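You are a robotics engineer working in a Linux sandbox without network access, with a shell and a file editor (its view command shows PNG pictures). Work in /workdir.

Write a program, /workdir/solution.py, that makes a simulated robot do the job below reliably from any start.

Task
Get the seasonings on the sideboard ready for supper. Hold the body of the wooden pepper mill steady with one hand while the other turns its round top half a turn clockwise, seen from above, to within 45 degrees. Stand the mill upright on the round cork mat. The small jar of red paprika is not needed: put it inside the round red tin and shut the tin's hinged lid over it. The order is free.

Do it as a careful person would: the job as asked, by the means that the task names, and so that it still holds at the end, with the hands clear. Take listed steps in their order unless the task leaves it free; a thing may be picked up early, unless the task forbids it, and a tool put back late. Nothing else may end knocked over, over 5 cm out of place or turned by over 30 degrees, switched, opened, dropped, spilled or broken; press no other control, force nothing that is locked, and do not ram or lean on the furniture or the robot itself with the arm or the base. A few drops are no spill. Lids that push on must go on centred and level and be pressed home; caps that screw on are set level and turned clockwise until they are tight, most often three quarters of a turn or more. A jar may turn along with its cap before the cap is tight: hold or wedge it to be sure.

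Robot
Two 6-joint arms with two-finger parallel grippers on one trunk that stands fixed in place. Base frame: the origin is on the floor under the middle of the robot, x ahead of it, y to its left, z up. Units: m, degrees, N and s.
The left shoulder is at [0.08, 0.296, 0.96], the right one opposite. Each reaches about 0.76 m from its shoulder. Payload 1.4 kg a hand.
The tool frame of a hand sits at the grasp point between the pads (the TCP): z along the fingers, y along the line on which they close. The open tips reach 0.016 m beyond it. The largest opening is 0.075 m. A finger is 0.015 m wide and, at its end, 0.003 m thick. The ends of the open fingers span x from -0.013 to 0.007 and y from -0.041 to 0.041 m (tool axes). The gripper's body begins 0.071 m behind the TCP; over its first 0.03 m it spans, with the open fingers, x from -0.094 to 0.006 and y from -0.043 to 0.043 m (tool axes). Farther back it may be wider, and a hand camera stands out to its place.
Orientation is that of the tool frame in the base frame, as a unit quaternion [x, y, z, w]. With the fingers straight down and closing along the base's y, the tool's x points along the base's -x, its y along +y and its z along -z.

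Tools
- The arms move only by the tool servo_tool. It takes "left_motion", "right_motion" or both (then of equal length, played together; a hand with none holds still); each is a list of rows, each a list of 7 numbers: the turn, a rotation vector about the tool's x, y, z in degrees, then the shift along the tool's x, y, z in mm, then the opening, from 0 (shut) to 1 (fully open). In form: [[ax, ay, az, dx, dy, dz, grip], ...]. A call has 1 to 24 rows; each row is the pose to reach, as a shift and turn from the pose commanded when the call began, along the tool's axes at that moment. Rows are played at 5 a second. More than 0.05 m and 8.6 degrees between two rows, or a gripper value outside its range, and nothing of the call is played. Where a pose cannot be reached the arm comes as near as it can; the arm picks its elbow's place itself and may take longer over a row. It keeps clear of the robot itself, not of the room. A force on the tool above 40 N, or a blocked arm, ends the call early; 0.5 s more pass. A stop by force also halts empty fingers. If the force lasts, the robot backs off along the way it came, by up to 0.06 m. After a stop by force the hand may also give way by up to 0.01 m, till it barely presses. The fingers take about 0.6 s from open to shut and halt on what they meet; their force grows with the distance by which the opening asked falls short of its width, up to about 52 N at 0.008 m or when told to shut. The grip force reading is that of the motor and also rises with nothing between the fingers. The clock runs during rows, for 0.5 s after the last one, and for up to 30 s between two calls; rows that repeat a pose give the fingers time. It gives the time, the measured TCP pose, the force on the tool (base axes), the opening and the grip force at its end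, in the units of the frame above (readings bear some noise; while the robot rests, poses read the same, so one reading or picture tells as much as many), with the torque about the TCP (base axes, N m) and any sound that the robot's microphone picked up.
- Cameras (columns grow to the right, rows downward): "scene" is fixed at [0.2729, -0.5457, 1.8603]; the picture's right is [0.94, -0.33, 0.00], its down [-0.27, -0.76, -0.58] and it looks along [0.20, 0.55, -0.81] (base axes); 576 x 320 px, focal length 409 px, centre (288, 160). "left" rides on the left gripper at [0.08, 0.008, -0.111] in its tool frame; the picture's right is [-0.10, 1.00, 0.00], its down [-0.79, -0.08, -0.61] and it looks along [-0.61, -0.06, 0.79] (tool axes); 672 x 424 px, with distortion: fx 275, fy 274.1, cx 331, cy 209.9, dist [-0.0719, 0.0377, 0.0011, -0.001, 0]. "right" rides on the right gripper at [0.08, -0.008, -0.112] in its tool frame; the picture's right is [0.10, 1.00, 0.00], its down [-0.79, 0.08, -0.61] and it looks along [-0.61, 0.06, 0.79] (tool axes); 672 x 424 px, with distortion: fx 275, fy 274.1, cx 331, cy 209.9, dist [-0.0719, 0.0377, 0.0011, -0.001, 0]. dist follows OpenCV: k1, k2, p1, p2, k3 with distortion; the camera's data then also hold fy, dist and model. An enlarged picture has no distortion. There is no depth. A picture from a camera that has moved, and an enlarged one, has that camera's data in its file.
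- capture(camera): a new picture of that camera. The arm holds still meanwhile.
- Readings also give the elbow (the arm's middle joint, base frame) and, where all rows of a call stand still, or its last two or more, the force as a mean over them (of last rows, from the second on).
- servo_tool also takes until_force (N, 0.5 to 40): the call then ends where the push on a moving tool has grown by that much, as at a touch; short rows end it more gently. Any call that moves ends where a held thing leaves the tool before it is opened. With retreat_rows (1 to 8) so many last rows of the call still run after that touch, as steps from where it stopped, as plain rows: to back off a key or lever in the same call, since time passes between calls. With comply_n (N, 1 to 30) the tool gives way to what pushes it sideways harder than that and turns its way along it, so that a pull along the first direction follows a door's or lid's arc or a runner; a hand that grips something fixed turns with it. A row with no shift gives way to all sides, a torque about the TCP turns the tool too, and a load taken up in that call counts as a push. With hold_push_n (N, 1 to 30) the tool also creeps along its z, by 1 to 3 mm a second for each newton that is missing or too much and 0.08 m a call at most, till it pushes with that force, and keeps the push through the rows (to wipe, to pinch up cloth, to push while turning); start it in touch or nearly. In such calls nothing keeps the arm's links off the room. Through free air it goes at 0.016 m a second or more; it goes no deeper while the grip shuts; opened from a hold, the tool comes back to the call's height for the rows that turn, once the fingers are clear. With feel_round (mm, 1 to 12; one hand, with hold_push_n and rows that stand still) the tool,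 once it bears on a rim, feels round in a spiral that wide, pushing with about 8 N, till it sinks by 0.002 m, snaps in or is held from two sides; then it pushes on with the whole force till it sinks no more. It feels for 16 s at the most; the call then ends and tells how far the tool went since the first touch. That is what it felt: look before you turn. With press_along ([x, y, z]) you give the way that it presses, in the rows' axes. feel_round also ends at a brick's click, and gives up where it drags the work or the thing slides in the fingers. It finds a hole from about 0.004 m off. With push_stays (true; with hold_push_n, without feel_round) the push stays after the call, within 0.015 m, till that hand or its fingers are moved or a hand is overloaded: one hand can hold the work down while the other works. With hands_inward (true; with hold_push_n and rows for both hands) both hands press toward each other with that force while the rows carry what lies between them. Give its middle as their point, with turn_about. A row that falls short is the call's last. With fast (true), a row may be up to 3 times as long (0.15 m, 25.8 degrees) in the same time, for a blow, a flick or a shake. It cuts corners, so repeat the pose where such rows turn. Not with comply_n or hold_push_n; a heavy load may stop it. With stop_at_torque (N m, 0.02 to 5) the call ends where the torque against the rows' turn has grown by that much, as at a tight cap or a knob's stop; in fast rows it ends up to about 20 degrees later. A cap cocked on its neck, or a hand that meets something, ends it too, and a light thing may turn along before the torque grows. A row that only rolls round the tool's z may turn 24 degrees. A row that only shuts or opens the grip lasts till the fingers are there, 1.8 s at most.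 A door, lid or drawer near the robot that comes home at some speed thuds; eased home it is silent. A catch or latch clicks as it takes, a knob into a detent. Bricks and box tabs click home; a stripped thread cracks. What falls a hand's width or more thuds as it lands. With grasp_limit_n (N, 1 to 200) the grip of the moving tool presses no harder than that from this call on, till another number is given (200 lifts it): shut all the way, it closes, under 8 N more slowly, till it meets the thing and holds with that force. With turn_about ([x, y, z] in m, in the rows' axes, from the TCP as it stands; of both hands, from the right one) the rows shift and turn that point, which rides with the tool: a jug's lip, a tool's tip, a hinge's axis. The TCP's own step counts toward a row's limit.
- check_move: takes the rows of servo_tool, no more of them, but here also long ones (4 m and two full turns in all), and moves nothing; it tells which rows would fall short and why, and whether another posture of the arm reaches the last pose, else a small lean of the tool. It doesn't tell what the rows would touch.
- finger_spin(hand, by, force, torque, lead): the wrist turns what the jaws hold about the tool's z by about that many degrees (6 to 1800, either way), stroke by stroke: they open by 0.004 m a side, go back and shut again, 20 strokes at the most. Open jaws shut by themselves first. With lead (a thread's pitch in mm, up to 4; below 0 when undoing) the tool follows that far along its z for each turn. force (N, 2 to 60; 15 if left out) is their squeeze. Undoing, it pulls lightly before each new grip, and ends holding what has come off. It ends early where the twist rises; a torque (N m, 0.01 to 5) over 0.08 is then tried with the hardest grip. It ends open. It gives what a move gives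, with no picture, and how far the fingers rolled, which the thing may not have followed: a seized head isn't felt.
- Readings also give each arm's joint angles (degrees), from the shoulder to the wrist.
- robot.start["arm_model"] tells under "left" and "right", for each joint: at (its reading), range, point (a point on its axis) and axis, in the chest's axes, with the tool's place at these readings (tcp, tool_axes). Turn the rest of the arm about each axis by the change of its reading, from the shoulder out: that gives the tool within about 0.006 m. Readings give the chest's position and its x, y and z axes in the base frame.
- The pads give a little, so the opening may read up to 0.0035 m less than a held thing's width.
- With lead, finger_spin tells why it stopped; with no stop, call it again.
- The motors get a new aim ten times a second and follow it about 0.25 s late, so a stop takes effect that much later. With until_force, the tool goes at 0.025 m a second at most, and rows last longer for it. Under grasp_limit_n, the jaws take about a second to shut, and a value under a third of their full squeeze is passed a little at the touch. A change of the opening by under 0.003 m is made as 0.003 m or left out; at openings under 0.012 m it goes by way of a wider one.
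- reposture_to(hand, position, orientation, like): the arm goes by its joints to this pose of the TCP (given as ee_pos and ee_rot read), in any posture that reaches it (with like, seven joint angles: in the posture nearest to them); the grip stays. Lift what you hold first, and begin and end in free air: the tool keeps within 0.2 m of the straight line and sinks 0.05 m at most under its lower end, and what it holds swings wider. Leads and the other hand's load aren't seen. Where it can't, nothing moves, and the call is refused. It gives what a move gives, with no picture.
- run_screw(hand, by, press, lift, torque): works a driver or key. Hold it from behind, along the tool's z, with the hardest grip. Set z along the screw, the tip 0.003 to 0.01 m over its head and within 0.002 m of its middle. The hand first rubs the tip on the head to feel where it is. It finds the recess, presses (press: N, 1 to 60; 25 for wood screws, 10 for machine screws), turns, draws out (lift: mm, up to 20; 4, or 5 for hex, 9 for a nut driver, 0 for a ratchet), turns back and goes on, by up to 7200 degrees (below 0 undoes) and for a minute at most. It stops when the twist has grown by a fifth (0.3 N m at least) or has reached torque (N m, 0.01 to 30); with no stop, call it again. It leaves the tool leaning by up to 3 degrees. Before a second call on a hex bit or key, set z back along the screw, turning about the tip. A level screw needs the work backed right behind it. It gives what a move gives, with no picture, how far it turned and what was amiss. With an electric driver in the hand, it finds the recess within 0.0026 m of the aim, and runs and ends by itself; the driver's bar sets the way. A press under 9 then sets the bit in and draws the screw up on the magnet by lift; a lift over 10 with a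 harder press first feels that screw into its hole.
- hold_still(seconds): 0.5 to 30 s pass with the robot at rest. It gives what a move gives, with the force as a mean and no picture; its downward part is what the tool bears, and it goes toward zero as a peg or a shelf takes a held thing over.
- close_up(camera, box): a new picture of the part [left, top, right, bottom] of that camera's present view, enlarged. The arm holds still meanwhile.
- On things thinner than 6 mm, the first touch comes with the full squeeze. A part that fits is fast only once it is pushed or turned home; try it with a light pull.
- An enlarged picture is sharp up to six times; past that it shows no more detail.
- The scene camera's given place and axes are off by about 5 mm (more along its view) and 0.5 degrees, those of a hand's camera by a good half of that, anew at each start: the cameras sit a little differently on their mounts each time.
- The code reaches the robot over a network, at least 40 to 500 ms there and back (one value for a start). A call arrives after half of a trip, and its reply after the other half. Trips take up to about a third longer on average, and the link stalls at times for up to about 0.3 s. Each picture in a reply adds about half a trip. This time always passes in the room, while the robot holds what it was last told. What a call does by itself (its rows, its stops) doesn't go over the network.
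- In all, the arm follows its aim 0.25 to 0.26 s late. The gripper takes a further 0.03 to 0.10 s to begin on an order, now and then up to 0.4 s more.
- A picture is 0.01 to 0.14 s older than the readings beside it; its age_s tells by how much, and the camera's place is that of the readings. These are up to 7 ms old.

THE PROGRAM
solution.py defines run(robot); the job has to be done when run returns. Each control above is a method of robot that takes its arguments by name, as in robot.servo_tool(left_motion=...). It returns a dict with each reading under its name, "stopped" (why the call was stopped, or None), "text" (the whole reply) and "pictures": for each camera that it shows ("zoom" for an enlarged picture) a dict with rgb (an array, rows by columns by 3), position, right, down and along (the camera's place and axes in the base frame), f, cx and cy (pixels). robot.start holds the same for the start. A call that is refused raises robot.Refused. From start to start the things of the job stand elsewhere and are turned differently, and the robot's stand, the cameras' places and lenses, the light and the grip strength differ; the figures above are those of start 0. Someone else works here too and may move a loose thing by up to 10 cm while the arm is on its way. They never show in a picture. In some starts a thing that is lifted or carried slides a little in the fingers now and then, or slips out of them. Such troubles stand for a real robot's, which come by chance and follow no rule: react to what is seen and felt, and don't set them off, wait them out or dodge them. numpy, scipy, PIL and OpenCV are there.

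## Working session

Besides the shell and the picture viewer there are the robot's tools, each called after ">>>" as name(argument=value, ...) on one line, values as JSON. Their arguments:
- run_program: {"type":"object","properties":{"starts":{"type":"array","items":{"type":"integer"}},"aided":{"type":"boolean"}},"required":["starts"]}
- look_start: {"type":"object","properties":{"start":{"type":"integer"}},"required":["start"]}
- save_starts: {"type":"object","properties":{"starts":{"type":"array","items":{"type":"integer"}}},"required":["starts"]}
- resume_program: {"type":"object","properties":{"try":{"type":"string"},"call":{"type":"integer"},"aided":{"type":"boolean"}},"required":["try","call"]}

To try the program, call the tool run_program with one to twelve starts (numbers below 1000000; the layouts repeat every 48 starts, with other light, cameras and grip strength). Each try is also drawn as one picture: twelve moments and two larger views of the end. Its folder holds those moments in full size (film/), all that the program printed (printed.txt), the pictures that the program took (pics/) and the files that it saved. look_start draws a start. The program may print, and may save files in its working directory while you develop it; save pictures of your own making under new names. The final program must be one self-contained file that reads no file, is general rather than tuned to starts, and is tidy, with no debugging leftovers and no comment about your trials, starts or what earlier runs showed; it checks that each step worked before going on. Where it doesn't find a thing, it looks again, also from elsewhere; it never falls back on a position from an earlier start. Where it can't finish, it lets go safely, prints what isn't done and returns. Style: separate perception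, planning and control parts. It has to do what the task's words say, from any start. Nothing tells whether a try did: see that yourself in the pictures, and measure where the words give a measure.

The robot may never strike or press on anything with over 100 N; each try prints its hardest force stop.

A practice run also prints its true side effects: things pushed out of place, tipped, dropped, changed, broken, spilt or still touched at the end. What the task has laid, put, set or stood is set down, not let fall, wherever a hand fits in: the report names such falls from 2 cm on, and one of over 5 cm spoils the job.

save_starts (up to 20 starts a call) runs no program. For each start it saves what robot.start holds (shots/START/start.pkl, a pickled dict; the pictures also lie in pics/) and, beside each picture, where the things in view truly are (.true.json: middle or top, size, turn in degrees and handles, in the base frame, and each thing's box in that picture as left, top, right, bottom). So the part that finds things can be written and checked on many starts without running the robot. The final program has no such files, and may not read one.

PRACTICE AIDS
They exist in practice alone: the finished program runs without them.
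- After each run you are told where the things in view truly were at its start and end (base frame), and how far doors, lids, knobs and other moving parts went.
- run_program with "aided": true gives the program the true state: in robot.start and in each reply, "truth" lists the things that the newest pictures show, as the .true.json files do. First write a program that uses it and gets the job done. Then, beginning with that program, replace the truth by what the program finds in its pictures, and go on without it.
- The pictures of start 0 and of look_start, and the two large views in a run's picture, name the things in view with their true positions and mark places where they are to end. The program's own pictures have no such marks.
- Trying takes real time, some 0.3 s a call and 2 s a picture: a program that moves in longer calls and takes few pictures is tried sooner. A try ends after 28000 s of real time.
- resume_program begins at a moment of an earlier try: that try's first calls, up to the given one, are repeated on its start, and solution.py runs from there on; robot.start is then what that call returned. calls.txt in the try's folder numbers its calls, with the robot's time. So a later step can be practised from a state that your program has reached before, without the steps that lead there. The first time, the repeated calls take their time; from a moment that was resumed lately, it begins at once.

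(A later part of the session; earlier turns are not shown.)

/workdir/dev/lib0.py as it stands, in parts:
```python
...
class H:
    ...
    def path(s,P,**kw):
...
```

View /workdir/dev/v.png

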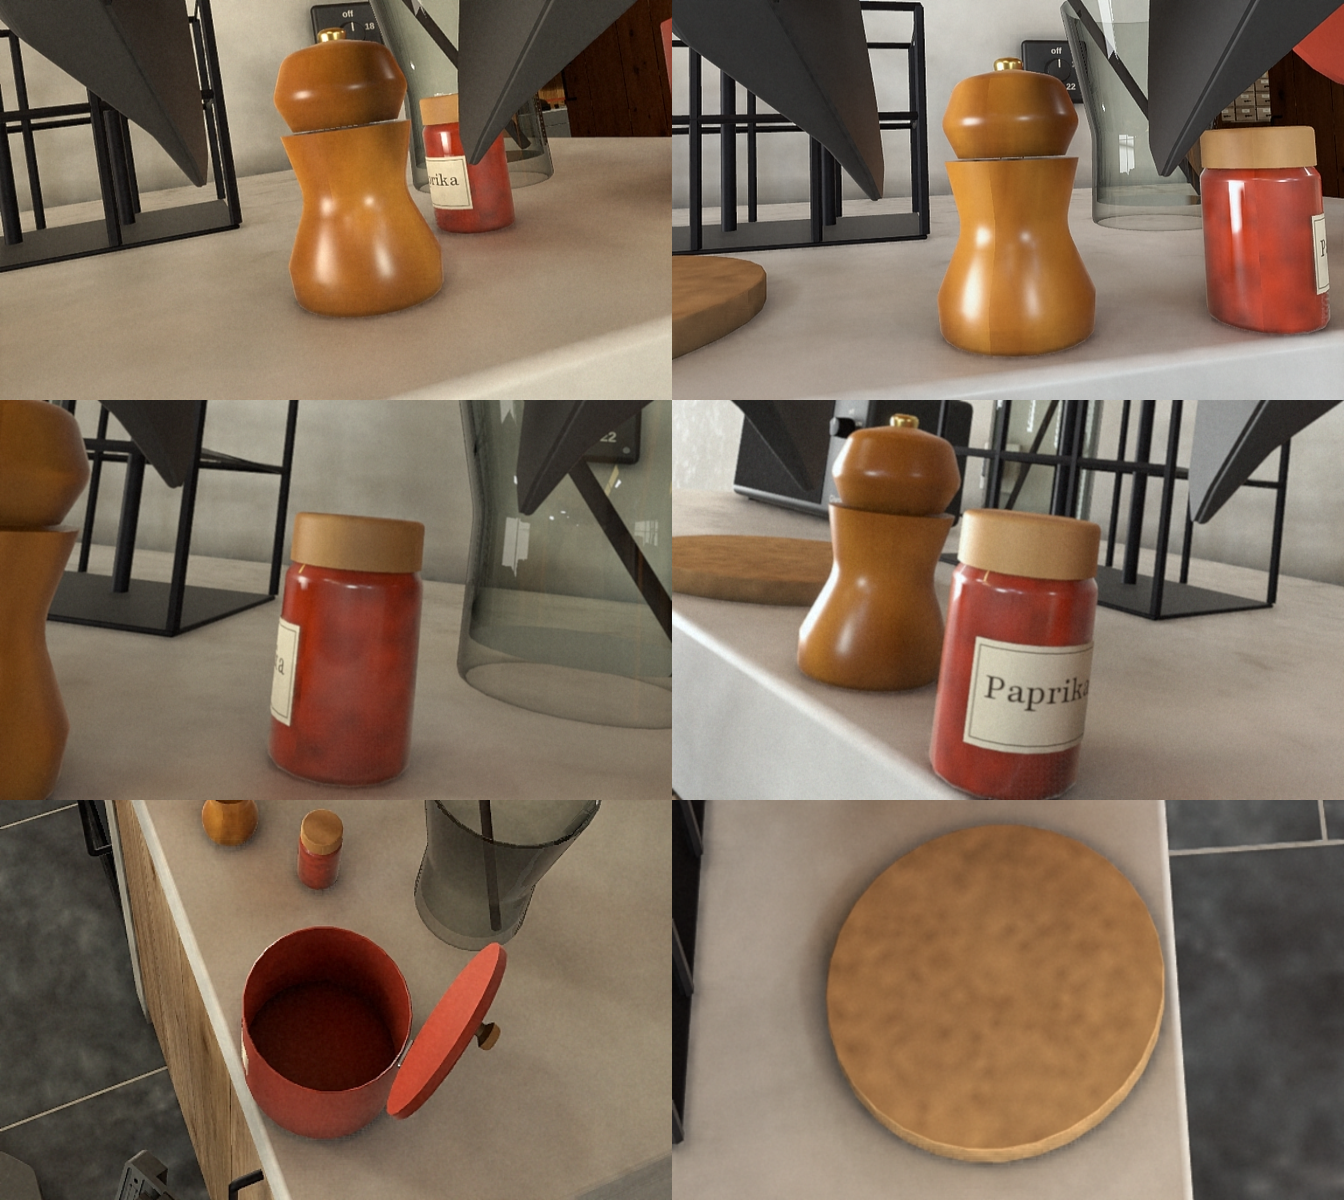

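```bash
cd /workdir; mkdir -p src; cat > src/00_head.py <<'E'
"""Seasonings for supper: paprika into the tin, lid shut, mill top turned, mill onto the mat.

The file has five parts: the things of the job, perception, planning, control and the job itself.
Lengths are in metres and angles in radians; poses are 4 x 4 matrices in the base frame.
"""
from dataclasses import dataclass, field, replace

import cv2
import numpy as np
from scipy.spatial.transform import Rotation

DEG = np.pi / 180
UP = np.array([0.0, 0.0, 1.0])


def pose(position, rotation=np.eye(3)):
    """Pose matrices from positions and rotation matrices, broadcast against each other."""
    position, rotation = np.asarray(position, float), np.asarray(rotation, float)
    out = np.zeros(np.broadcast_shapes(position.shape[:-1], rotation.shape[:-2]) + (4, 4))
    out[..., :3, :3], out[..., :3, 3], out[..., 3, 3] = rotation, position, 1.0
    return out


def inverse(frame):
    back = np.swapaxes(frame[..., :3, :3], -1, -2)
    return pose(-np.einsum("...ij,...j->...i", back, frame[..., :3, 3]), back)


def apply(frame, points):
    """Points (n x 3) carried by one pose or by a stack of poses."""
    return np.asarray(points) @ np.swapaxes(frame[..., :3, :3], -1, -2) + frame[..., None, :3, 3]


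def spin(axis, angle):
    """Rotation matrices about the x (0), y (1) or z (2) axis."""
    angle = np.asarray(angle, float)
    out = np.zeros(angle.shape + (3, 3))
    i, j = (axis + 1) % 3, (axis + 2) % 3
    out[..., axis, axis] = 1.0
    out[..., i, i] = out[..., j, j] = np.cos(angle)
    out[..., j, i], out[..., i, j] = np.sin(angle), -np.sin(angle)
    return out


def turn(vector):
    return Rotation.from_rotvec(vector).as_matrix()


def turn_vector(rotation):
    return Rotation.from_matrix(rotation).as_rotvec()


def heading(azimuth):
    """Level unit vectors at these azimuths."""
    return np.stack([np.cos(azimuth), np.sin(azimuth), np.zeros_like(azimuth)], -1)


def shifted(frame, shift):
    return pose(frame[..., :3, 3] + shift, frame[..., :3, :3])


def unit(vectors):
    return vectors / np.maximum(np.linalg.norm(vectors, axis=-1, keepdims=True), 1e-12)


E
cat > dev/fit0.py <<'E'
exec(open('/workdir/src/00_head.py').read())
MILL=np.array([(0,0),(.0235,0),(.026,.006),(.0258,.016),(.022,.029),(.018,.042),(.019,.053),(.0218,.066),(.0165,.067),(.022,.080),(.019,.093),(.012,.099),(.005,.1),(.005,.106),(0,.106)])
JAR=np.array([(0,0),(.019,0),(.021,.003),(.021,.057),(.0185,.06),(.0195,.0605),(.0195,.074),(.018,.075),(0,.075)])
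TIN=np.array([(0,0),(.067,0),(.07,.003),(.07,.1),(0,.1)])
LID=np.array([(0,0),(.071,0),(.071,.007),(.04,.0105),(0,.012)])
MAT=np.array([(0,0),(.089,0),(.09,.002),(.09,.012),(.088,.014),(0,.014)])
def lid_pose(foot,az,ang):
    return pose(foot,spin(2,az))@pose([.073,0,.101],spin(1,ang))@pose([-.073,0,0])
class Picture:
    def __init__(self,data):
        self.focal=np.array([data['f'],data.get('fy',data['f'])]); self.centre=np.array([data['cx'],data['cy']])
        rgb=data['rgb'].astype(np.float32)
        if 'dist' in data:
            K=np.array([[self.focal[0],0,self.centre[0]],[0,self.focal[1],self.centre[1]],[0,0,1]])
            rgb=cv2.undistort(rgb,K,np.asarray(data['dist']))
        axes=np.c_[data['right'],data['down'],data['along']]
        self.pose=pose(data['position'],Rotation.from_matrix(axes).as_matrix())
        s=cv2.resize(rgb,None,fx=.25,fy=.25,interpolation=cv2.INTER_AREA).reshape(-1,3)+1
        s=s[(s.mean(1)>np.percentile(s.mean(1),50))&(s.max(1)<250)]
        sat=1-s.min(1)/s.max(1); w=np.median(s[sat<=np.percentile(sat,60)],0)
        self.rgb=rgb*(w.mean()/w)
        hsv=cv2.cvtColor(cv2.GaussianBlur(self.rgb,(0,0),.8)/255,cv2.COLOR_RGB2HSV)
        h=(hsv[...,0]+180)%360-180; sa=hsv[...,1]
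        ramp=lambda v,a,b:np.clip((v-a)/(b-a),0,1)
        self.red=ramp(sa,.25,.45)*ramp(h,-25,-12)*ramp(h,19,12)
        self.wood=ramp(sa,.15,.35)*ramp(h,12,19)*ramp(h,58,48)
    def project(self,P,cam=None):
        Q=apply(inverse(self.pose if cam is None else cam),P)
        return Q[...,:2]/np.maximum(Q[...,2:],1e-3)*self.focal+self.centre-0.5
def contour(profile,eye,step):
    rho,facing=np.hypot(*eye[:2]),np.arctan2(eye[1],eye[0])
    run=np.diff(profile,axis=0); normal=unit(np.c_[run[:,1],-run[:,0]])
    pts,tan,out,idx=[],[],[],[]
    for k,((r,z),(dr,dz),(nr,nz)) in enumerate(zip(profile,run,normal)):
        c=(r+nz/nr*(z-eye[2]))/rho if abs(nr)>1e-3 else 2
        if abs(c)<1:
            n=max(1,round(np.hypot(dr,dz)/step)); t=(np.arange(n)[:,None]+.5)/n
            for s in(-1,1):
                e=heading(facing+s*np.arccos(c))
                pts.append((r+t*dr)*e+(z+t*dz)*UP);tan.append(np.tile(dr*e+dz*UP,(n,1)));out.append(np.tile(nr*e+nz*UP,(n,1)));idx.append(k+t[:,0])
        if k and run[k-1,0]*dz-run[k-1,1]*dr>0:
            a=np.linspace(-np.pi,np.pi,max(12,round(2*np.pi*r/step)),endpoint=False)
            ray=np.c_[rho*np.cos(a)-r,np.full(len(a),eye[2]-z)]
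            e=heading(facing+a[(ray@normal[k-1]>0)!=(ray@normal[k]>0)]); m=normal[k-1]+normal[k]
            pts.append(r*e+z*UP);tan.append(np.cross(UP,e));out.append(m[0]*e+m[1]*UP);idx.append(np.full(len(e),float(k)))
    pts,tan,out=map(np.concatenate,(pts,tan,out))
    m=unit(np.cross(tan,pts-eye))
    return pts,m*np.sign((m*out).sum(1))[:,None],np.concatenate(idx)
RING=heading(np.linspace(0,2*np.pi,32,endpoint=False))
def paint(mask,pic,profile,T,cam,val=1):
    rings=[pic.project(apply(T,r*RING+z*UP),cam) for r,z in profile]
    for a,b in zip(rings,rings[1:]):
        cv2.fillConvexPoly(mask,cv2.convexHull(np.clip(np.r_[a,b]*8,-3e4,3e4).round().astype(np.int32)),val,shift=3)
def samp(im,uv):
    return cv2.remap(im,uv[...,0].astype(np.float32),uv[...,1].astype(np.float32),cv2.INTER_LINEAR)
def fit(pic,build,sigma,ranges=(12,8,5,3,2),x=None):
    x=np.zeros(len(sigma)) if x is None else x
    H,W=pic.red.shape
    for rg in ranges:
        cam,parts=build(x); mask=np.zeros((H,W),np.uint8); L=[]
        for pr,T in parts: paint(mask,pic,pr,T,cam)
        for i,(pr,T) in enumerate(parts):
            eye=apply(inverse(T),cam[None,:3,3])[0]
            P,m,idx=contour(pr,eye,max(.0015,4*np.linalg.norm(eye)/pic.focal[0]))
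            uv=pic.project(apply(T,P),cam); n=unit((m@T[:3,:3].T@cam[:3,:3])[:,:2])
            ok=(samp(mask,(uv+2.5*n)[None])[0]==0)&(uv>rg).all(1)&(uv<np.array([W,H])-rg-1).all(1)&((apply(inverse(cam)@T,P))[:,2]>.02)
            L.append((P[ok],uv[ok],n[ok],idx[ok]))
        uv=np.concatenate([l[1] for l in L]);n=np.concatenate([l[2] for l in L])
        s=np.arange(-rg-3,rg+3.1,.5); tg=n[:,::-1]*[1,-1]
        line=uv[:,None]+s[None,:,None]*n[:,None]
        rgb=sum(samp(pic.rgb,line+k*tg[:,None]) for k in(-1,0,1))/3
        warm=samp(np.maximum(pic.red,pic.wood),line)
        g=(rgb[:,8:-4]-rgb[:,4:-8]); lum=g.mean(-1,keepdims=True)
        g=np.sqrt(((g-lum)**2).sum(-1)+.2*lum[...,0]**2)/(rgb[:,6:-6].mean((1,2))[:,None]+30)
        sc=g*(.15+warm[:,:-12])*(1.3-warm[:,12:])*np.exp(-.5*(s[6:-6]/rg)**2)
        k=np.clip(sc.argmax(1),1,sc.shape[1]-2);ar=np.arange(len(k))
        for _ in range(3):
            k=np.clip(k+np.stack([g[ar,k-1],g[ar,k],g[ar,k+1]],1).argmax(1)-1,1,sc.shape[1]-2)
        a,b,c=g[ar,k-1],g[ar,k],g[ar,k+1]
        d=s[6:-6][k]+.5*np.clip((a-c)/np.minimum(2*(a-2*b+c),-1e-9),-1,1)
        w0=np.clip(sc.max(1)/.08,0,1); tgt=uv+d[:,None]*n
        def res(x):
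            cam,parts=build(x)
            return ((np.concatenate([pic.project(apply(T,l[0]),cam) for l,(pr,T) in zip(L,parts)])-tgt)*n).sum(1)
        for _ in range(4):
            r=res(x); J=np.stack([(res(x+1e-3*sigma*e)-r)/1e-3 for e in np.eye(len(x))],1)
            w=w0/(1+(r/max(.7,rg/3))**2)**2/max(1,rg/2)**2
            x=x-sigma*np.linalg.solve(J.T@(w[:,None]*J)+np.eye(len(x)),J.T@(w*r)+x/sigma)
    r=res(x)
    return x,dict(r=r,w=w0,uv=tgt+r[:,None]*n,tgt=tgt,L=L,q=float((w0*(abs(r)<1.2)).mean()))
E
cat > dev/g4.py <<'E'
import sys,pickle,glob; sys.path.insert(0,'dev')
from fit0 import *
np.set_printoptions(precision=1,suppress=True,linewidth=200)
ims=[];out=[];prof={}
for run in sys.argv[1:]:
  T,rec=pickle.load(open(f'runs/{run}/rec.pkl','rb'))
  foot=lambda n:np.array([*T[n]['centre'][:2],.93])
  tin=foot('empty biscuits caddy'); az=(T['empty biscuits caddy']['yaw']+90)*DEG
  parts=[(MILL,pose(foot('pepper mill'))),(JAR,pose(foot('paprika jar'))),(TIN,pose(tin)),(MAT,pose(foot('cork trivet'))),(LID,lid_pose(tin,az,105*DEG))]
  for h,o,c,kind in rec:
    pic=Picture(c)
    def build(x): return pose(pic.pose[:3,3]+x[:3],turn(x[3:])@pic.pose[:3,:3]),parts
    sig=np.r_[[.01]*3,[.07]*3]
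    # coarse
    best=None; warm=cv2.resize(np.maximum(pic.red,pic.wood),None,fx=.5,fy=.5)
    for roll in range(-6,7,2):
        x=np.r_[0,0,0,pic.pose[:3,2]*roll*DEG]; m=np.zeros(pic.red.shape,np.uint8)
        for pr,P in parts: paint(m,pic,pr,P,build(x)[0])
        m=cv2.resize(m.astype(np.float32),None,fx=.5,fy=.5); t=m-1.0*(cv2.dilate(m,np.ones((9,9)))-m)
        R=int(pic.focal[0]*.06) if h!='scene' else 40
        sc=cv2.matchTemplate(cv2.copyMakeBorder(warm-.4,R,R,R,R,0),t,cv2.TM_CCORR); _,v,_,l=cv2.minMaxLoc(sc)
        if best is None or v>best[0]:
            du,dv=2*(np.array(l)-R)/pic.focal
            best=(v,x+np.r_[0,0,0,pic.pose[:3,0]*dv-pic.pose[:3,1]*du])
    x,I=fit(pic,build,sig,(14,10,8,5,4,3,2,2),best[1])
    cam=build(x)[0]
    if h!='scene':
        Tr=pose(o[h+'_ee_pos'],Rotation.from_quat(o[h+'_ee_rot']).as_matrix()); Tt=cam@inverse(pic.pose)@Tr
        D=inverse(Tr)@Tt
        print(h,kind,'q %.2f'%I['q'],len(I['r']),np.array(o[h+'_joint angles'])[[0,1,3,4,5,6]].round(),'dTCP',(Tt-Tr)[:3,3]*1000,'rot',x[3:]/DEG,'tool',D[:3,3]*1000,turn_vector(D[:3,:3])/DEG)
        out.append((run,h,o,Tr,Tt,I['q'],len(I['r'])))
    else: print(h,'q %.2f'%I['q'],x[:3]*1000,x[3:]/DEG)
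    if I['q']>.6:
      k=0
      for i,l in enumerate(I['L']):
        n=len(l[0]); sc=np.linalg.norm(parts[i][1][:3,3]-cam[:3,3])/pic.focal[0]
        if sc<.0009:
          for j in range(n):
            if I['w'][k+j]>.5: prof.setdefault((i,round(l[3][j]*2)/2),[]).append(-I['r'][k+j]*sc*1000)
        k+=n
    im=pic.rgb.clip(0,255).astype(np.uint8)[:,:,::-1].copy()
    for p,r in zip(I['uv'],I['r']): cv2.circle(im,tuple(p.round().astype(int).tolist()),1,(0,255,0) if abs(r)<1.2 else (255,0,0),-1)
    ims.append(cv2.resize(im[::-1,::-1] if h!='scene' else im,(420,265)))
for i in range(5): print(i,[(float(k[1]),round(float(np.median(v)),1)) for k,v in sorted(prof.items()) if k[0]==i and len(v)>5])
ims=ims[:24]
cv2.imwrite('dev/v.png',np.vstack([np.hstack(ims[k:k+4]) for k in range(0,len(ims)-3,4)]))
pickle.dump(out,open('dev/err.pkl','wb'))
E
python3 dev/g4.py 008_start44 008_start37
```

```text
left full q 0.69 318 [32. 32. 38. 80. 96. 10.] dTCP [-3.4 10.  -3.5] rot [ 2.5  1.6 -3.2] tool [ 7.5  8.2 -0.4] [0.1 2.4 3.6]
left full q 0.73 316 [ 34.   7.  98.  22. 101.   8.] dTCP [ -3.9   9.  -10.5] rot [ 4.   1.5 -2.3] tool [12.5  7.2  0.6] [-0.   2.8  4. ]
left full q 0.58 239 [ 20.  16.  92.  20.  66. -18.] dTCP [-3.8  7.9 -7.1] rot [ 3.   0.6 -2. ] tool [10.7  2.2 -3. ] [0.8 2.7 2.4]
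left zoom q 0.54 418 [ 20.  16.  92.  20.  66. -18.] dTCP [-5.5  7.5 -8.2] rot [ 2.9  0.3 -1.7] tool [12.   0.7 -3. ] [0.5 2.3 2.3]
left full q 0.59 222 [ 18.  12. 100.   2.  61. -12.] dTCP [ -3.7   6.7 -11.3] rot [ 3.5  0.1 -1.1] tool [13.2  1.5 -3.1] [0.2 2.7 2.4]
left full q 0.66 337 [ 37.  18.  93.  16. 112.  16.] dTCP [ -2.7   9.9 -10.1] rot [ 4.2  1.9 -2.6] tool [10.8  9.3  2. ] [0.  2.6 4.6]
left zoom q 0.44 352 [ 37.  18.  93.  16. 112.  16.] dTCP [-5.   5.2 -8.5] rot [ 4.4  2.7 -0.9] tool [10.3  4.3 -0. ] [-1.4  3.4  3.7]
left full q 0.33 260 [ 40.  10. 113. -20. 119.   6.] dTCP [ 15.1   0.6 -14.8] rot [6.  0.8 0.3] tool [11.8  3.2 17.2] [-1.4  1.9  5.6]
left full q 0.69 317 [33. 31. 40. 80. 96. 11.] dTCP [-4.7  8.3 -3.3] rot [ 2.6  1.6 -3.4] tool [ 7.9  6.2 -0.8] [0.1 2.4 3.9]
right full q 0.33 332 [24. 41. 22. 87. 92.  4.] dTCP [-5.6  6.1 18.2] rot [ 2.8 -7.  -1.7] tool [ -6.3   7.7 -17.4] [ 0.7 -7.5  1.6]
right full q 0.76 330 [25. 10. 95. 21. 94.  3.] dTCP [-13.    1.1  -1.4] rot [-0.8 -2.  -0.8] tool [ 8.1  5.4 -8.8] [ 1.5 -1.6 -0.7]
right full q 0.61 145 [ 14.  25.  80.  23.  65. -18.] dTCP [0.9 7.8 7. ] rot [-0.7 -2.2  1.5] tool [-9.2  4.9  1.1] [-0.  -1.1 -2.5]Traceback (most recent call last):
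  File "/workdir/dev/g4.py", line 25, in <module>
    x,I=fit(pic,build,sig,(14,10,8,5,4,3,2,2),best[1])
        ~~~^^^^^^^^^^^^^^^^^^^^^^^^^^^^^^^^^^^^^^^^^^^
  File "/workdir/dev/fit0.py", line 71, in fit
    rgb=sum(samp(pic.rgb,line+k*tg[:,None]) for k in(-1,0,1))/3
        ~~~^^^^^^^^^^^^^^^^^^^^^^^^^^^^^^^^^^^^^^^^^^^^^^^^^^
  File "/workdir/dev/fit0.py", line 71, in <genexpr>
    rgb=sum(samp(pic.rgb,line+k*tg[:,None]) for k in(-1,0,1))/3
            ~~~~^^^^^^^^^^^^^^^^^^^^^^^^^^^
  File "/workdir/dev/fit0.py", line 55, in samp
    return cv2.remap(im,uv[...,0].astype(np.float32),uv[...,1].astype(np.float32),cv2.INTER_LINEAR)
           ~~~~~~~~~^^^^^^^^^^^^^^^^^^^^^^^^^^^^^^^^^^^^^^^^^^^^^^^^^^^^^^^^^^^^^^^^^^^^^^^^^^^^^^^
cv2.error: OpenCV(4.12.0) /io/opencv/modules/imgproc/src/imgwarp.cpp:1703: error: (-215:Assertion failed) !_map1.empty() in function 'remap'
```

```bash
cd /workdir; python3 - <<'E'
s=open('dev/fit0.py').read()
s=s.replace("    return cv2.remap(im,","    if not uv.size: return np.zeros(uv.shape[:2]+im.shape[2:])\n    return cv2.remap(im,")
open('dev/fit0.py','w').write(s)
E
python3 dev/g4.py 008_start44 008_start37 | tail -42 | cut -c1-700
```

```text
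right full q nan 0 [ 13.  20.  88.   5.  60. -12.] dTCP [-0. -0.  0.] rot [0. 0. 0.] tool [ 0.  0. -0.] [ 0. -0.  0.]
right full q 0.23 340 [ 28.  24.  84.  17. 104.  10.] dTCP [-2.2  1.2 -5.7] rot [ 4.3  2.  -1.3] tool [5.8 1.6 1.6] [-1.5  1.2  4.6]
right zoom q 0.54 279 [ 28.  24.  84.  17. 104.  10.] dTCP [-11.4   7.8  11.8] rot [ 0.  -2.5 -4.1] tool [ -4.2   9.8 -14.7] [ 3.7 -2.4  2. ]
right full q 0.53 178 [ 30.  15. 106. -21. 109.   4.] dTCP [-10.2   3.2  11.2] rot [ 0.8 -3.4 -2. ] tool [ -9.4   5.  -11.3] [ 1.9 -3.5  0.6]
right full q 0.29 331 [25. 40. 24. 86. 92.  4.] dTCP [-7.5  7.2 11.7] rot [ 3.  -6.2 -1.8] tool [ -2.    9.4 -12.5] [ 0.3 -6.9  1.9]
right full q 0.69 307 [ 27. -15. 107.  45. 117.  26.] dTCP [-12.8   2.4   3. ] rot [-0.3 -2.  -0.1] tool [  6.1   0.2 -11.9] [ 0.  -2.   0.1]
right full q 0.84 310 [-0.  7. 59. 84. 90.  0.] dTCP [-7.5  1.3  9.5] rot [-1.7 -3.3 -0.2] tool [  1.6   1.3 -12. ] [ 1.6 -3.3 -0.7]
right full q 0.90 300 [-30.  -8. 111.  35.  42. -40.] dTCP [-9.6 -5.7  5.1] rot [-3.3 -2.5 -0.6] tool [  1.1  -0.2 -12.3] [ 2.6 -0.5 -3.3]
scene q 0.83 [-1.1  2.9  9. ] [-0.8 -0.2  0. ]
scene q 0.96 [2.4 8.9 9.6] [-1.1  0.   0. ]
scene q 0.45 [10.   9.  -3.7] [-0.4  0.8 -0.9]
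scene q 0.48 [-7.   8.3  2.9] [-0.5  0.1 -1.4]
left full q 0.61 386 [34. 19. 58. 74. 97. 12.] dTCP [-1.6  0.3 -1.5] rot [-1.9  0.5  2.3] tool [ 2.2 -0.2  0.5] [ 0.5 -0.2 -3. ]
left full q 0.67 389 [ 36.  -1. 106.  22. 103.  10.] dTCP [-1.8  1.3 -1.4] rot [-2.4  0.7  1. ] tool [ 2.4  0.6 -0.9] [ 0.7 -0.2 -2.6]
left full q 0.65 314 [ 20.   7. 103.  18.  66. -18.] dTCP [-3.1  0.3 -0.4] rot [-2.1  1.5  0.9] tool [ 1.6 -2.2 -1.7] [ 0.7 -0.6 -2.6]
left zoom q 0.50 481 [ 20.   7. 103.  18.  66. -18.] dTCP [-2.2  0.3  0.8] rot [-1.8  1.7  0.7] tool [ 0.3 -1.5 -1.9] [ 0.8 -0.3 -2.5]
left full q 0.63 231 [ 19.   3. 109.   3.  61. -12.] dTCP [-3.2  1.1 -0.4] rot [-2.1  1.9 -0.2] tool [ 1.4 -1.8 -2.5] [ 1.2 -0.3 -2.6]
left full q 0.66 391 [ 39.  10. 103.  16. 113.  17.] dTCP [-1.4  2.5 -1.8] rot [-2.5  0.2  0.8] tool [ 2.5  2.2 -0.5] [ 0.8 -0.2 -2.5]
left zoom q 0.48 478 [ 39.  10. 103.  16. 113.  17.] dTCP [-1.1  3.1 -1. ] rot [-2.3  0.7  0.5] tool [ 1.8  2.8 -0.8] [ 1.   0.2 -2.3]
left full q 0.69 219 [ 42.   1. 122. -20. 122.   7.] dTCP [-0.1 -0.8 -0.7] rot [-2.3 -0.4 -0.6] tool [ 0.7 -0.8  0.1] [ 1.  -0.8 -2. ]
left full q 0.64 387 [35. 18. 59. 73. 98. 13.] dTCP [-2.6 -1.1 -1.4] rot [-1.8  0.4  2.1] tool [ 2.5 -1.9  0.2] [ 0.5 -0.3 -2.7]
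right full q 0.77 382 [34.  8. 71. 72. 97. 12.] dTCP [-0.8 10.3  5.5] rot [ 0.3 -3.9 -0.5] tool [-5.2  9.9 -3.4] [ 1.2 -3.7 -0.1]
right full q 0.80 361 [ 36. -11. 114.  24. 103.  10.] dTCP [-3.2  7.8 11.1] rot [ 0.8 -3.6 -1.1] tool [-8.8  8.5 -6.7] [ 1.2 -3.6  0.2]
right full q 0.80 282 [ 20.   1. 110.  17.  70. -14.] dTCP [-2.8  8.   9.2] rot [ 0.1 -3.7 -0.9] tool [-9.5  7.7 -2.3] [ 2.2 -2.7 -1.6]
right zoom q 0.53 428 [ 20.   1. 110.  17.  70. -14.] dTCP [-0.8  8.1 10.1] rot [ 0.1 -3.2  0. ] tool [-11.2   6.4  -1.6] [ 1.3 -2.4 -1.8]
right full q 0.72 199 [ 19.  -4. 115.   2.  66. -10.] dTCP [-5.2  7.8 12.4] rot [ 0.3 -3.4 -1.2] tool [-12.3   9.2  -2.7] [ 1.8 -2.6 -1.6]
right full q 0.69 400 [ 38.   4. 109.  15. 112.  17.] dTCP [-2.7  7.8 11.1] rot [ 0.7 -3.4 -1.1] tool [-8.4  8.1 -7.3] [ 0.9 -3.5  0.7]
right zoom q 0.40 432 [ 38.   4. 109.  15. 112.  17.] dTCP [-6.9  4.1  9.2] rot [ 1.7 -5.7  0.7] tool [ -4.1   5.2 -10.2] [-1.  -5.9  0.2]
right full q 0.74 217 [ 42.  -4. 126. -20. 121.   7.] dTCP [-8.8  5.3 14.7] rot [ 1.4 -2.8 -1.4] tool [-13.1   6.8 -10.3] [ 1.2 -3.   1.1]
right full q 0.76 383 [34.  8. 71. 72. 97. 12.] dTCP [-1.5 11.   5.6] rot [ 0.2 -3.9 -0.4] tool [-4.9 10.8 -3.6] [ 1.2 -3.8 -0.2]
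right full q 0.79 329 [ 28. -14. 104.  47. 118.  26.] dTCP [-2.2  5.5 10.9] rot [ 0.2 -3.7 -0.5] tool [-6.4  5.1 -9.4] [-0.2 -3.6  1. ]
right full q 0.78 281 [-0.  9. 56. 85. 90.  0.] dTCP [0.6 0.5 8.6] rot [-1.4 -2.9 -0.5] tool [-4.8  0.5 -7.1] [ 1.5 -3.  -0.3]
right full q 0.89 282 [-29.  -7. 109.  36.  43. -40.] dTCP [-3.4 -1.7  6.1] rot [-2.1 -2.5 -0.8] tool [-3.3  0.1 -6.4] [ 2.3 -1.2 -2.2]
scene q 0.97 [-6.1  2.2 -3.3] [ 0.2 -0.3 -0.4]
scene q 1.00 [  0.6 -11.4   4.3] [ 0.9 -0.1 -0.8]
scene q 0.41 [-20.6 -13.9 -11. ] [0.5 0.2 1.1]
scene q 0.60 [-24.   -4.9  -9.4] [0.3 0.4 1.6]
0 [(1.0, 1.4), (2.0, 1.5), (3.0, 1.5), (3.5, 1.4), (4.0, 0.9), (4.5, 0.5), (5.0, 1.1), (5.5, 1.4), (6.0, 1.6), (6.5, 1.7), (7.0, -0.2), (8.0, 0.6), (8.5, 1.6), (9.0, 1.5), (9.5, 1.6), (10.0, 1.5), (10.5, 1.6), (11.0, -0.0), (12.0, -0.4), (13.0, -0.8)]
1 [(1.0, -0.1), (1.5, -0.0), (2.0, -0.5), (2.5, -0.2), (3.0, -0.4), (3.5, -0.4), (5.0, 0.2), (5.5, 0.2), (6.0, -0.0), (6.5, -0.1), (7.0, -0.2)]
2 [(2.0, -0.1), (2.5, -0.1), (3.0, 0.1)]
3 [(1.0, -0.0), (2.0, 0.0), (2.5, -0.0), (3.0, -0.0), (4.0, -0.0)]
4 []/workdir/dev/fit0.py:91: RuntimeWarning: Mean of empty slice.
  return x,dict(r=r,w=w0,uv=tgt+r[:,None]*n,tgt=tgt,L=L,q=float((w0*(abs(r)<1.2)).mean()))
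numpy/_core/_methods.py:144: RuntimeWarning: invalid value encountered in scalar divide
  ret = ret.dtype.type(ret / rcount)
```

View /workdir/dev/v.png

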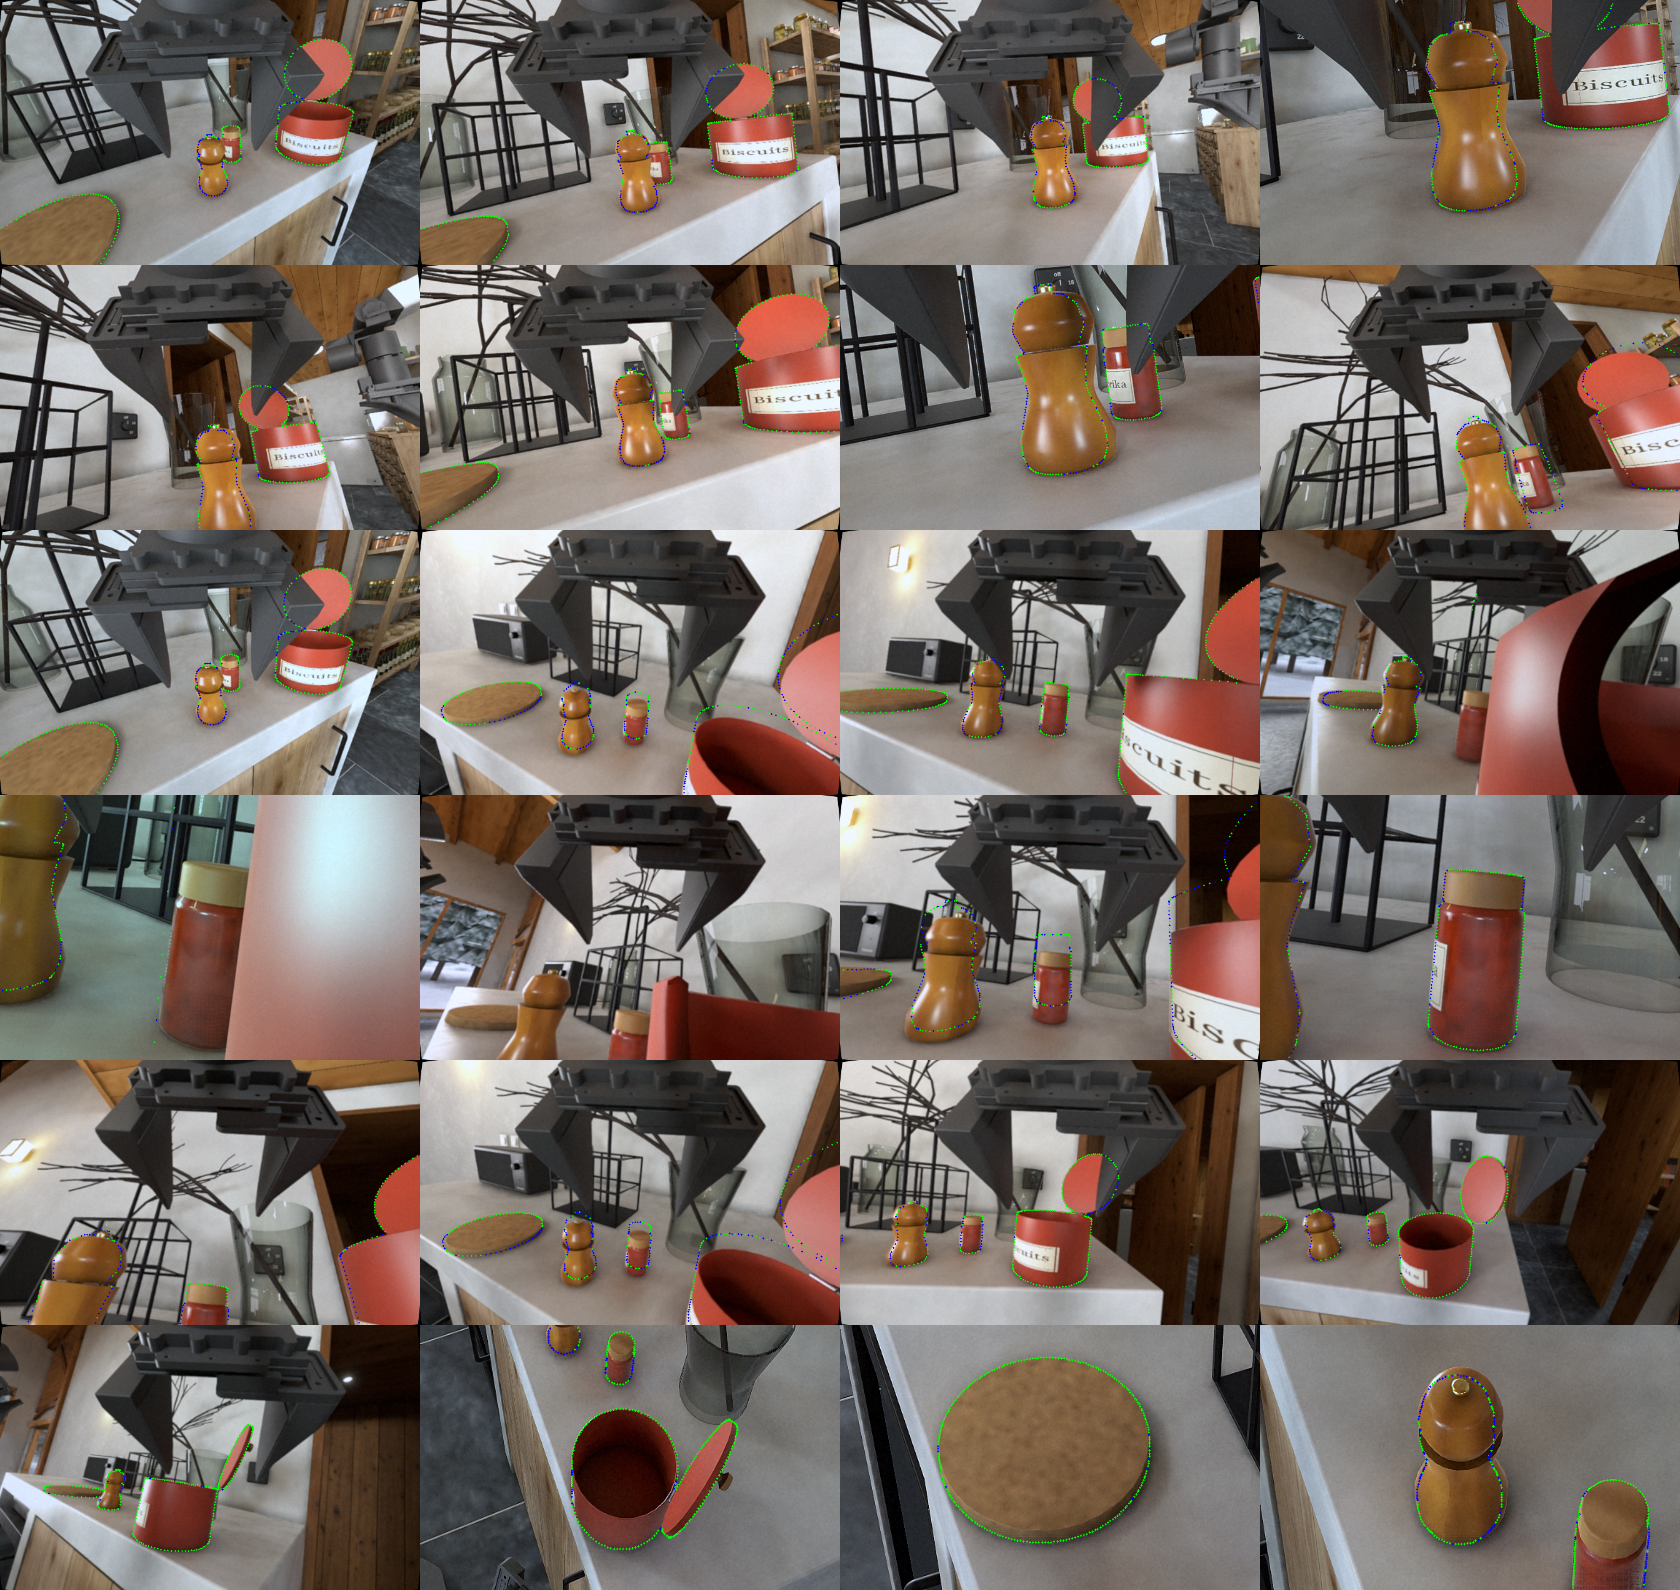

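```bash
cd /workdir; python3 - <<'E'
s=open('dev/fit0.py').read()
import re
s=re.sub(r"MILL=.*","MILL=np.array([(0,0),(.0255,0),(.028,.006),(.0278,.016),(.0238,.029),(.0195,.042),(.0205,.053),(.0236,.066),(.018,.067),(.0238,.080),(.0208,.093),(.013,.099),(.005,.1),(.005,.106),(0,.106)])",s,1)
s=re.sub(r"JAR=.*","JAR=np.array([(0,0),(.019,0),(.0207,.003),(.0207,.057),(.0185,.06),(.0197,.0605),(.0197,.074),(.018,.075),(0,.075)])",s,1)
open('dev/fit0.py','w').write(s)
E
python3 dev/g4.py 008_start44 008_start37 2>/dev/null | tail -5 | cut -c1-700
cat > dev/g5.py <<'E'
import sys,pickle; sys.path.insert(0,'dev')
from fit0 import *
from scipy.optimize import least_squares
np.set_printoptions(precision=1,suppress=True,linewidth=200)
R0=np.array([[0,0,1],[0,1,0],[-1,0,0.]])
def fk(a,side):
    T=pose([.06,.3*side,.96],spin(2,a[0]))@pose([.02,0,0],spin(1,a[1]))@pose([0,0,.264],spin(1,a[2]-np.pi/2))@pose([.245,0,.06],spin(1,a[3]))@pose([.074,0,0],spin(2,a[4]))@pose([0,0,0],spin(0,a[5]))@pose([.1663,0,-.044],R0)
    return T
def ang(o,h):
    q=np.array(o[h+'_joint angles'])[[0,1,3,4,5,6]]*DEG; s=1 if h=='left' else -1
    return np.array([-s*q[0],q[1],q[2],q[3],s*(q[4]-np.pi/2),-s*q[5]]),s
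out=pickle.load(open('dev/err.pkl','rb'))
for run in sorted({r[0] for r in out}):
  for h in['left','right']:
    D=[r for r in out if r[0]==run and r[1]==h and r[5]>.62]
    print(run,h,len(D),'fk err',max(np.abs(fk(*ang(r[2],h))-r[3])[:3,3].max() for r in D)*1000)
    def res(x,prior=True):
        r=[]
        for d in D:
            a,s=ang(d[2],h); E=inverse(d[4])@fk(a+x[:6],s)@pose(x[6:9],turn(x[9:12]))
            r+=[*(E[:3,3]*1000),*(turn_vector(E[:3,:3])/DEG*3)]
        return np.r_[r,x/np.r_[[.03]*6,[.003]*3,[.006]*3]] if prior else np.array(r).reshape(-1,6)/[1,1,1,3,3,3]
    x=least_squares(res,np.zeros(12)).x
    print(' off',x[:6]/DEG,x[6:9]*1000,x[9:]/DEG,'rms',res(x,False).std(0),'max',abs(res(x,False)).max(0))
E
python3 dev/g5.py
```

```text
0 [(1.0, 0.1), (1.5, 0.7), (2.0, 0.2), (2.5, 0.6), (3.0, 0.6), (3.5, -0.0), (4.0, -0.5), (4.5, -0.8), (5.0, 0.0), (5.5, 0.6), (6.0, 0.9), (6.5, 1.2), (7.0, 0.1), (7.5, -0.7), (8.0, 0.8), (8.5, 1.5), (9.0, 1.4), (9.5, 1.0), (10.0, 0.5), (10.5, 1.4), (11.0, -0.1), (11.5, 0.6), (12.0, 0.3), (12.5, 0.5), (13.0, -0.6)]
1 [(1.0, -0.3), (1.5, 0.1), (2.0, -0.2), (2.5, -0.0), (3.0, -0.1), (3.5, -0.6), (5.0, 0.2), (5.5, 0.1), (6.0, -0.1), (6.5, -0.1), (7.0, -0.1)]
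2 [(1.0, 0.0), (2.0, -0.2), (2.5, -0.1), (3.0, -0.0)]
3 [(1.0, -0.0), (2.0, -0.0), (2.5, -0.1), (3.0, -0.0), (4.0, -0.0)]
4 [(2.0, -0.2)]
008_start37 left 8 fk err 0.6029899561723617
 off [ 0.4 -0.6  0.9 -0.2 -0.8 -2.3] [-0.6  0.1  0.6] [ 0.3 -0.4 -0.1] rms [0.4 0.8 0.4 0.2 0.2 0.2] max [0.7 1.5 0.6 0.5 0.5 0.3]
008_start37 right 10 fk err 0.698796838168203
 off [ 1.  -1.3  0.6 -2.3 -1.9  0.2] [ 2.5  4.7 -1.4] [ 0.5 -0.4 -0. ] rms [1.4 2.6 2.6 0.2 0.1 0.3] max [2.6 4.  5.4 0.3 0.3 0.6]
008_start44 left 7 fk err 0.46616707611724095
 off [ 0.4  0.9 -0.3  1.9 -0.3  3.7] [ 0.7  1.8 -3.4] [0.4 0.1 0.1] rms [0.9 0.7 1.5 0.1 0.2 0.1] max [1.7 1.5 2.2 0.2 0.3 0.1]
008_start44 right 7 fk err 0.5678308007868171
 off [ 1.2 -2.1  2.5 -3.7 -1.3 -0.4] [ 6.2 -0.5 -7.7] [ 0.8  0.1 -0. ] rms [5.8 1.5 5.2 0.7 1.5 0.4] max [10.7  3.2  7.7  1.4  3.3  0.7]<stdin>:3: DeprecationWarning: 'count' is passed as positional argument
<stdin>:4: DeprecationWarning: 'count' is passed as positional argument
```

```bash
cd /workdir; cat > dev/g6.py <<'E'
import sys,pickle,glob; sys.path.insert(0,'dev')
import fit0
from fit0 import *
np.set_printoptions(precision=1,suppress=True,linewidth=200)
err=pickle.load(open('dev/err.pkl','rb'))
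M=np.array([(0,0),(.0255,0),(.0285,.006),(.0283,.016),(.0234,.029),(.0195,.042),(.0212,.053),(.0248,.066),(.0195,.067),(.0252,.080),(.0218,.093),(.014,.0995),(.0055,.1005),(.005,.106),(0,.106)])
views=[]
for run in ['008_start44','008_start37']:
  T,rec=pickle.load(open(f'runs/{run}/rec.pkl','rb'))
  foot=lambda n:np.array([*T[n]['centre'][:2],.93])
  tin=foot('empty biscuits caddy'); az=(T['empty biscuits caddy']['yaw']+90)*DEG
  others=[(JAR,pose(foot('paprika jar'))),(TIN,pose(tin)),(MAT,pose(foot('cork trivet'))),(LID,lid_pose(tin,az,105*DEG))]
  for h,o,c,kind in rec:
    if kind=='zoom' and h=='left':
        e=[e for e in err if e[0]==run and e[1]==h and e[2]['clock']==o['clock']][0]
        pic=Picture(c); views.append((pic,e[4]@inverse(e[3])@pic.pose,pose(foot('pepper mill')),others))
ims=[]
for pic,cam,P,others in views:
    def build(x): return pose(cam[:3,3]+x[:3],turn(x[3:])@cam[:3,:3]),[(M,P)]
    x,I=fit(pic,build,np.r_[[.0005]*3,[.01]*3],(10,8,5,4)); cam=build(x)[0]
    # resample the picture on the mill's meridian plane, 5 px per mm
    d=unit((P[:3,3]-cam[:3,3])*[1,1,0]); s=np.cross(d,UP)
    r,z=np.meshgrid(np.arange(-.035,.035,.00015),np.arange(.115,-.012,-.00015))
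    W=P[:3,3]+r[...,None]*s+z[...,None]*UP
    im=samp(pic.rgb,pic.project(W.reshape(-1,3),cam).reshape(*r.shape,2)).clip(0,255).astype(np.uint8)[:,:,::-1].copy()
    pts=apply(P,contour(M,apply(inverse(P),cam[None,:3,3])[0],.002)[0]); ray=pts-cam[:3,3]
    pts=cam[:3,3]+ray*(((P[:3,3]-cam[:3,3])@d)/(ray@d))[:,None]-P[:3,3]
    for p in pts: cv2.circle(im,(int((p@s+.035)/.00015),int((.115-p[2])/.00015)),2,(0,255,0),-1)
    ims.append(im); print(x[:3]*1000,x[3:]/DEG,I['q'])
cv2.imwrite('dev/v.png',np.hstack(ims))
E
python3 dev/g6.py
```

```text
[-0.2  0.3  0.1] [ 0.  -0.1  0. ] 0.7183310495679719
[-0.4  0.1  0. ] [-0.1 -0.1  0.1] 0.7
[-0.2  0.3  0.1] [-0.  -0.1 -0. ] 0.6487505521341148
[-0.6  0.1  0.1] [-0.1 -0.1 -0.1] 0.7224669603524229
```

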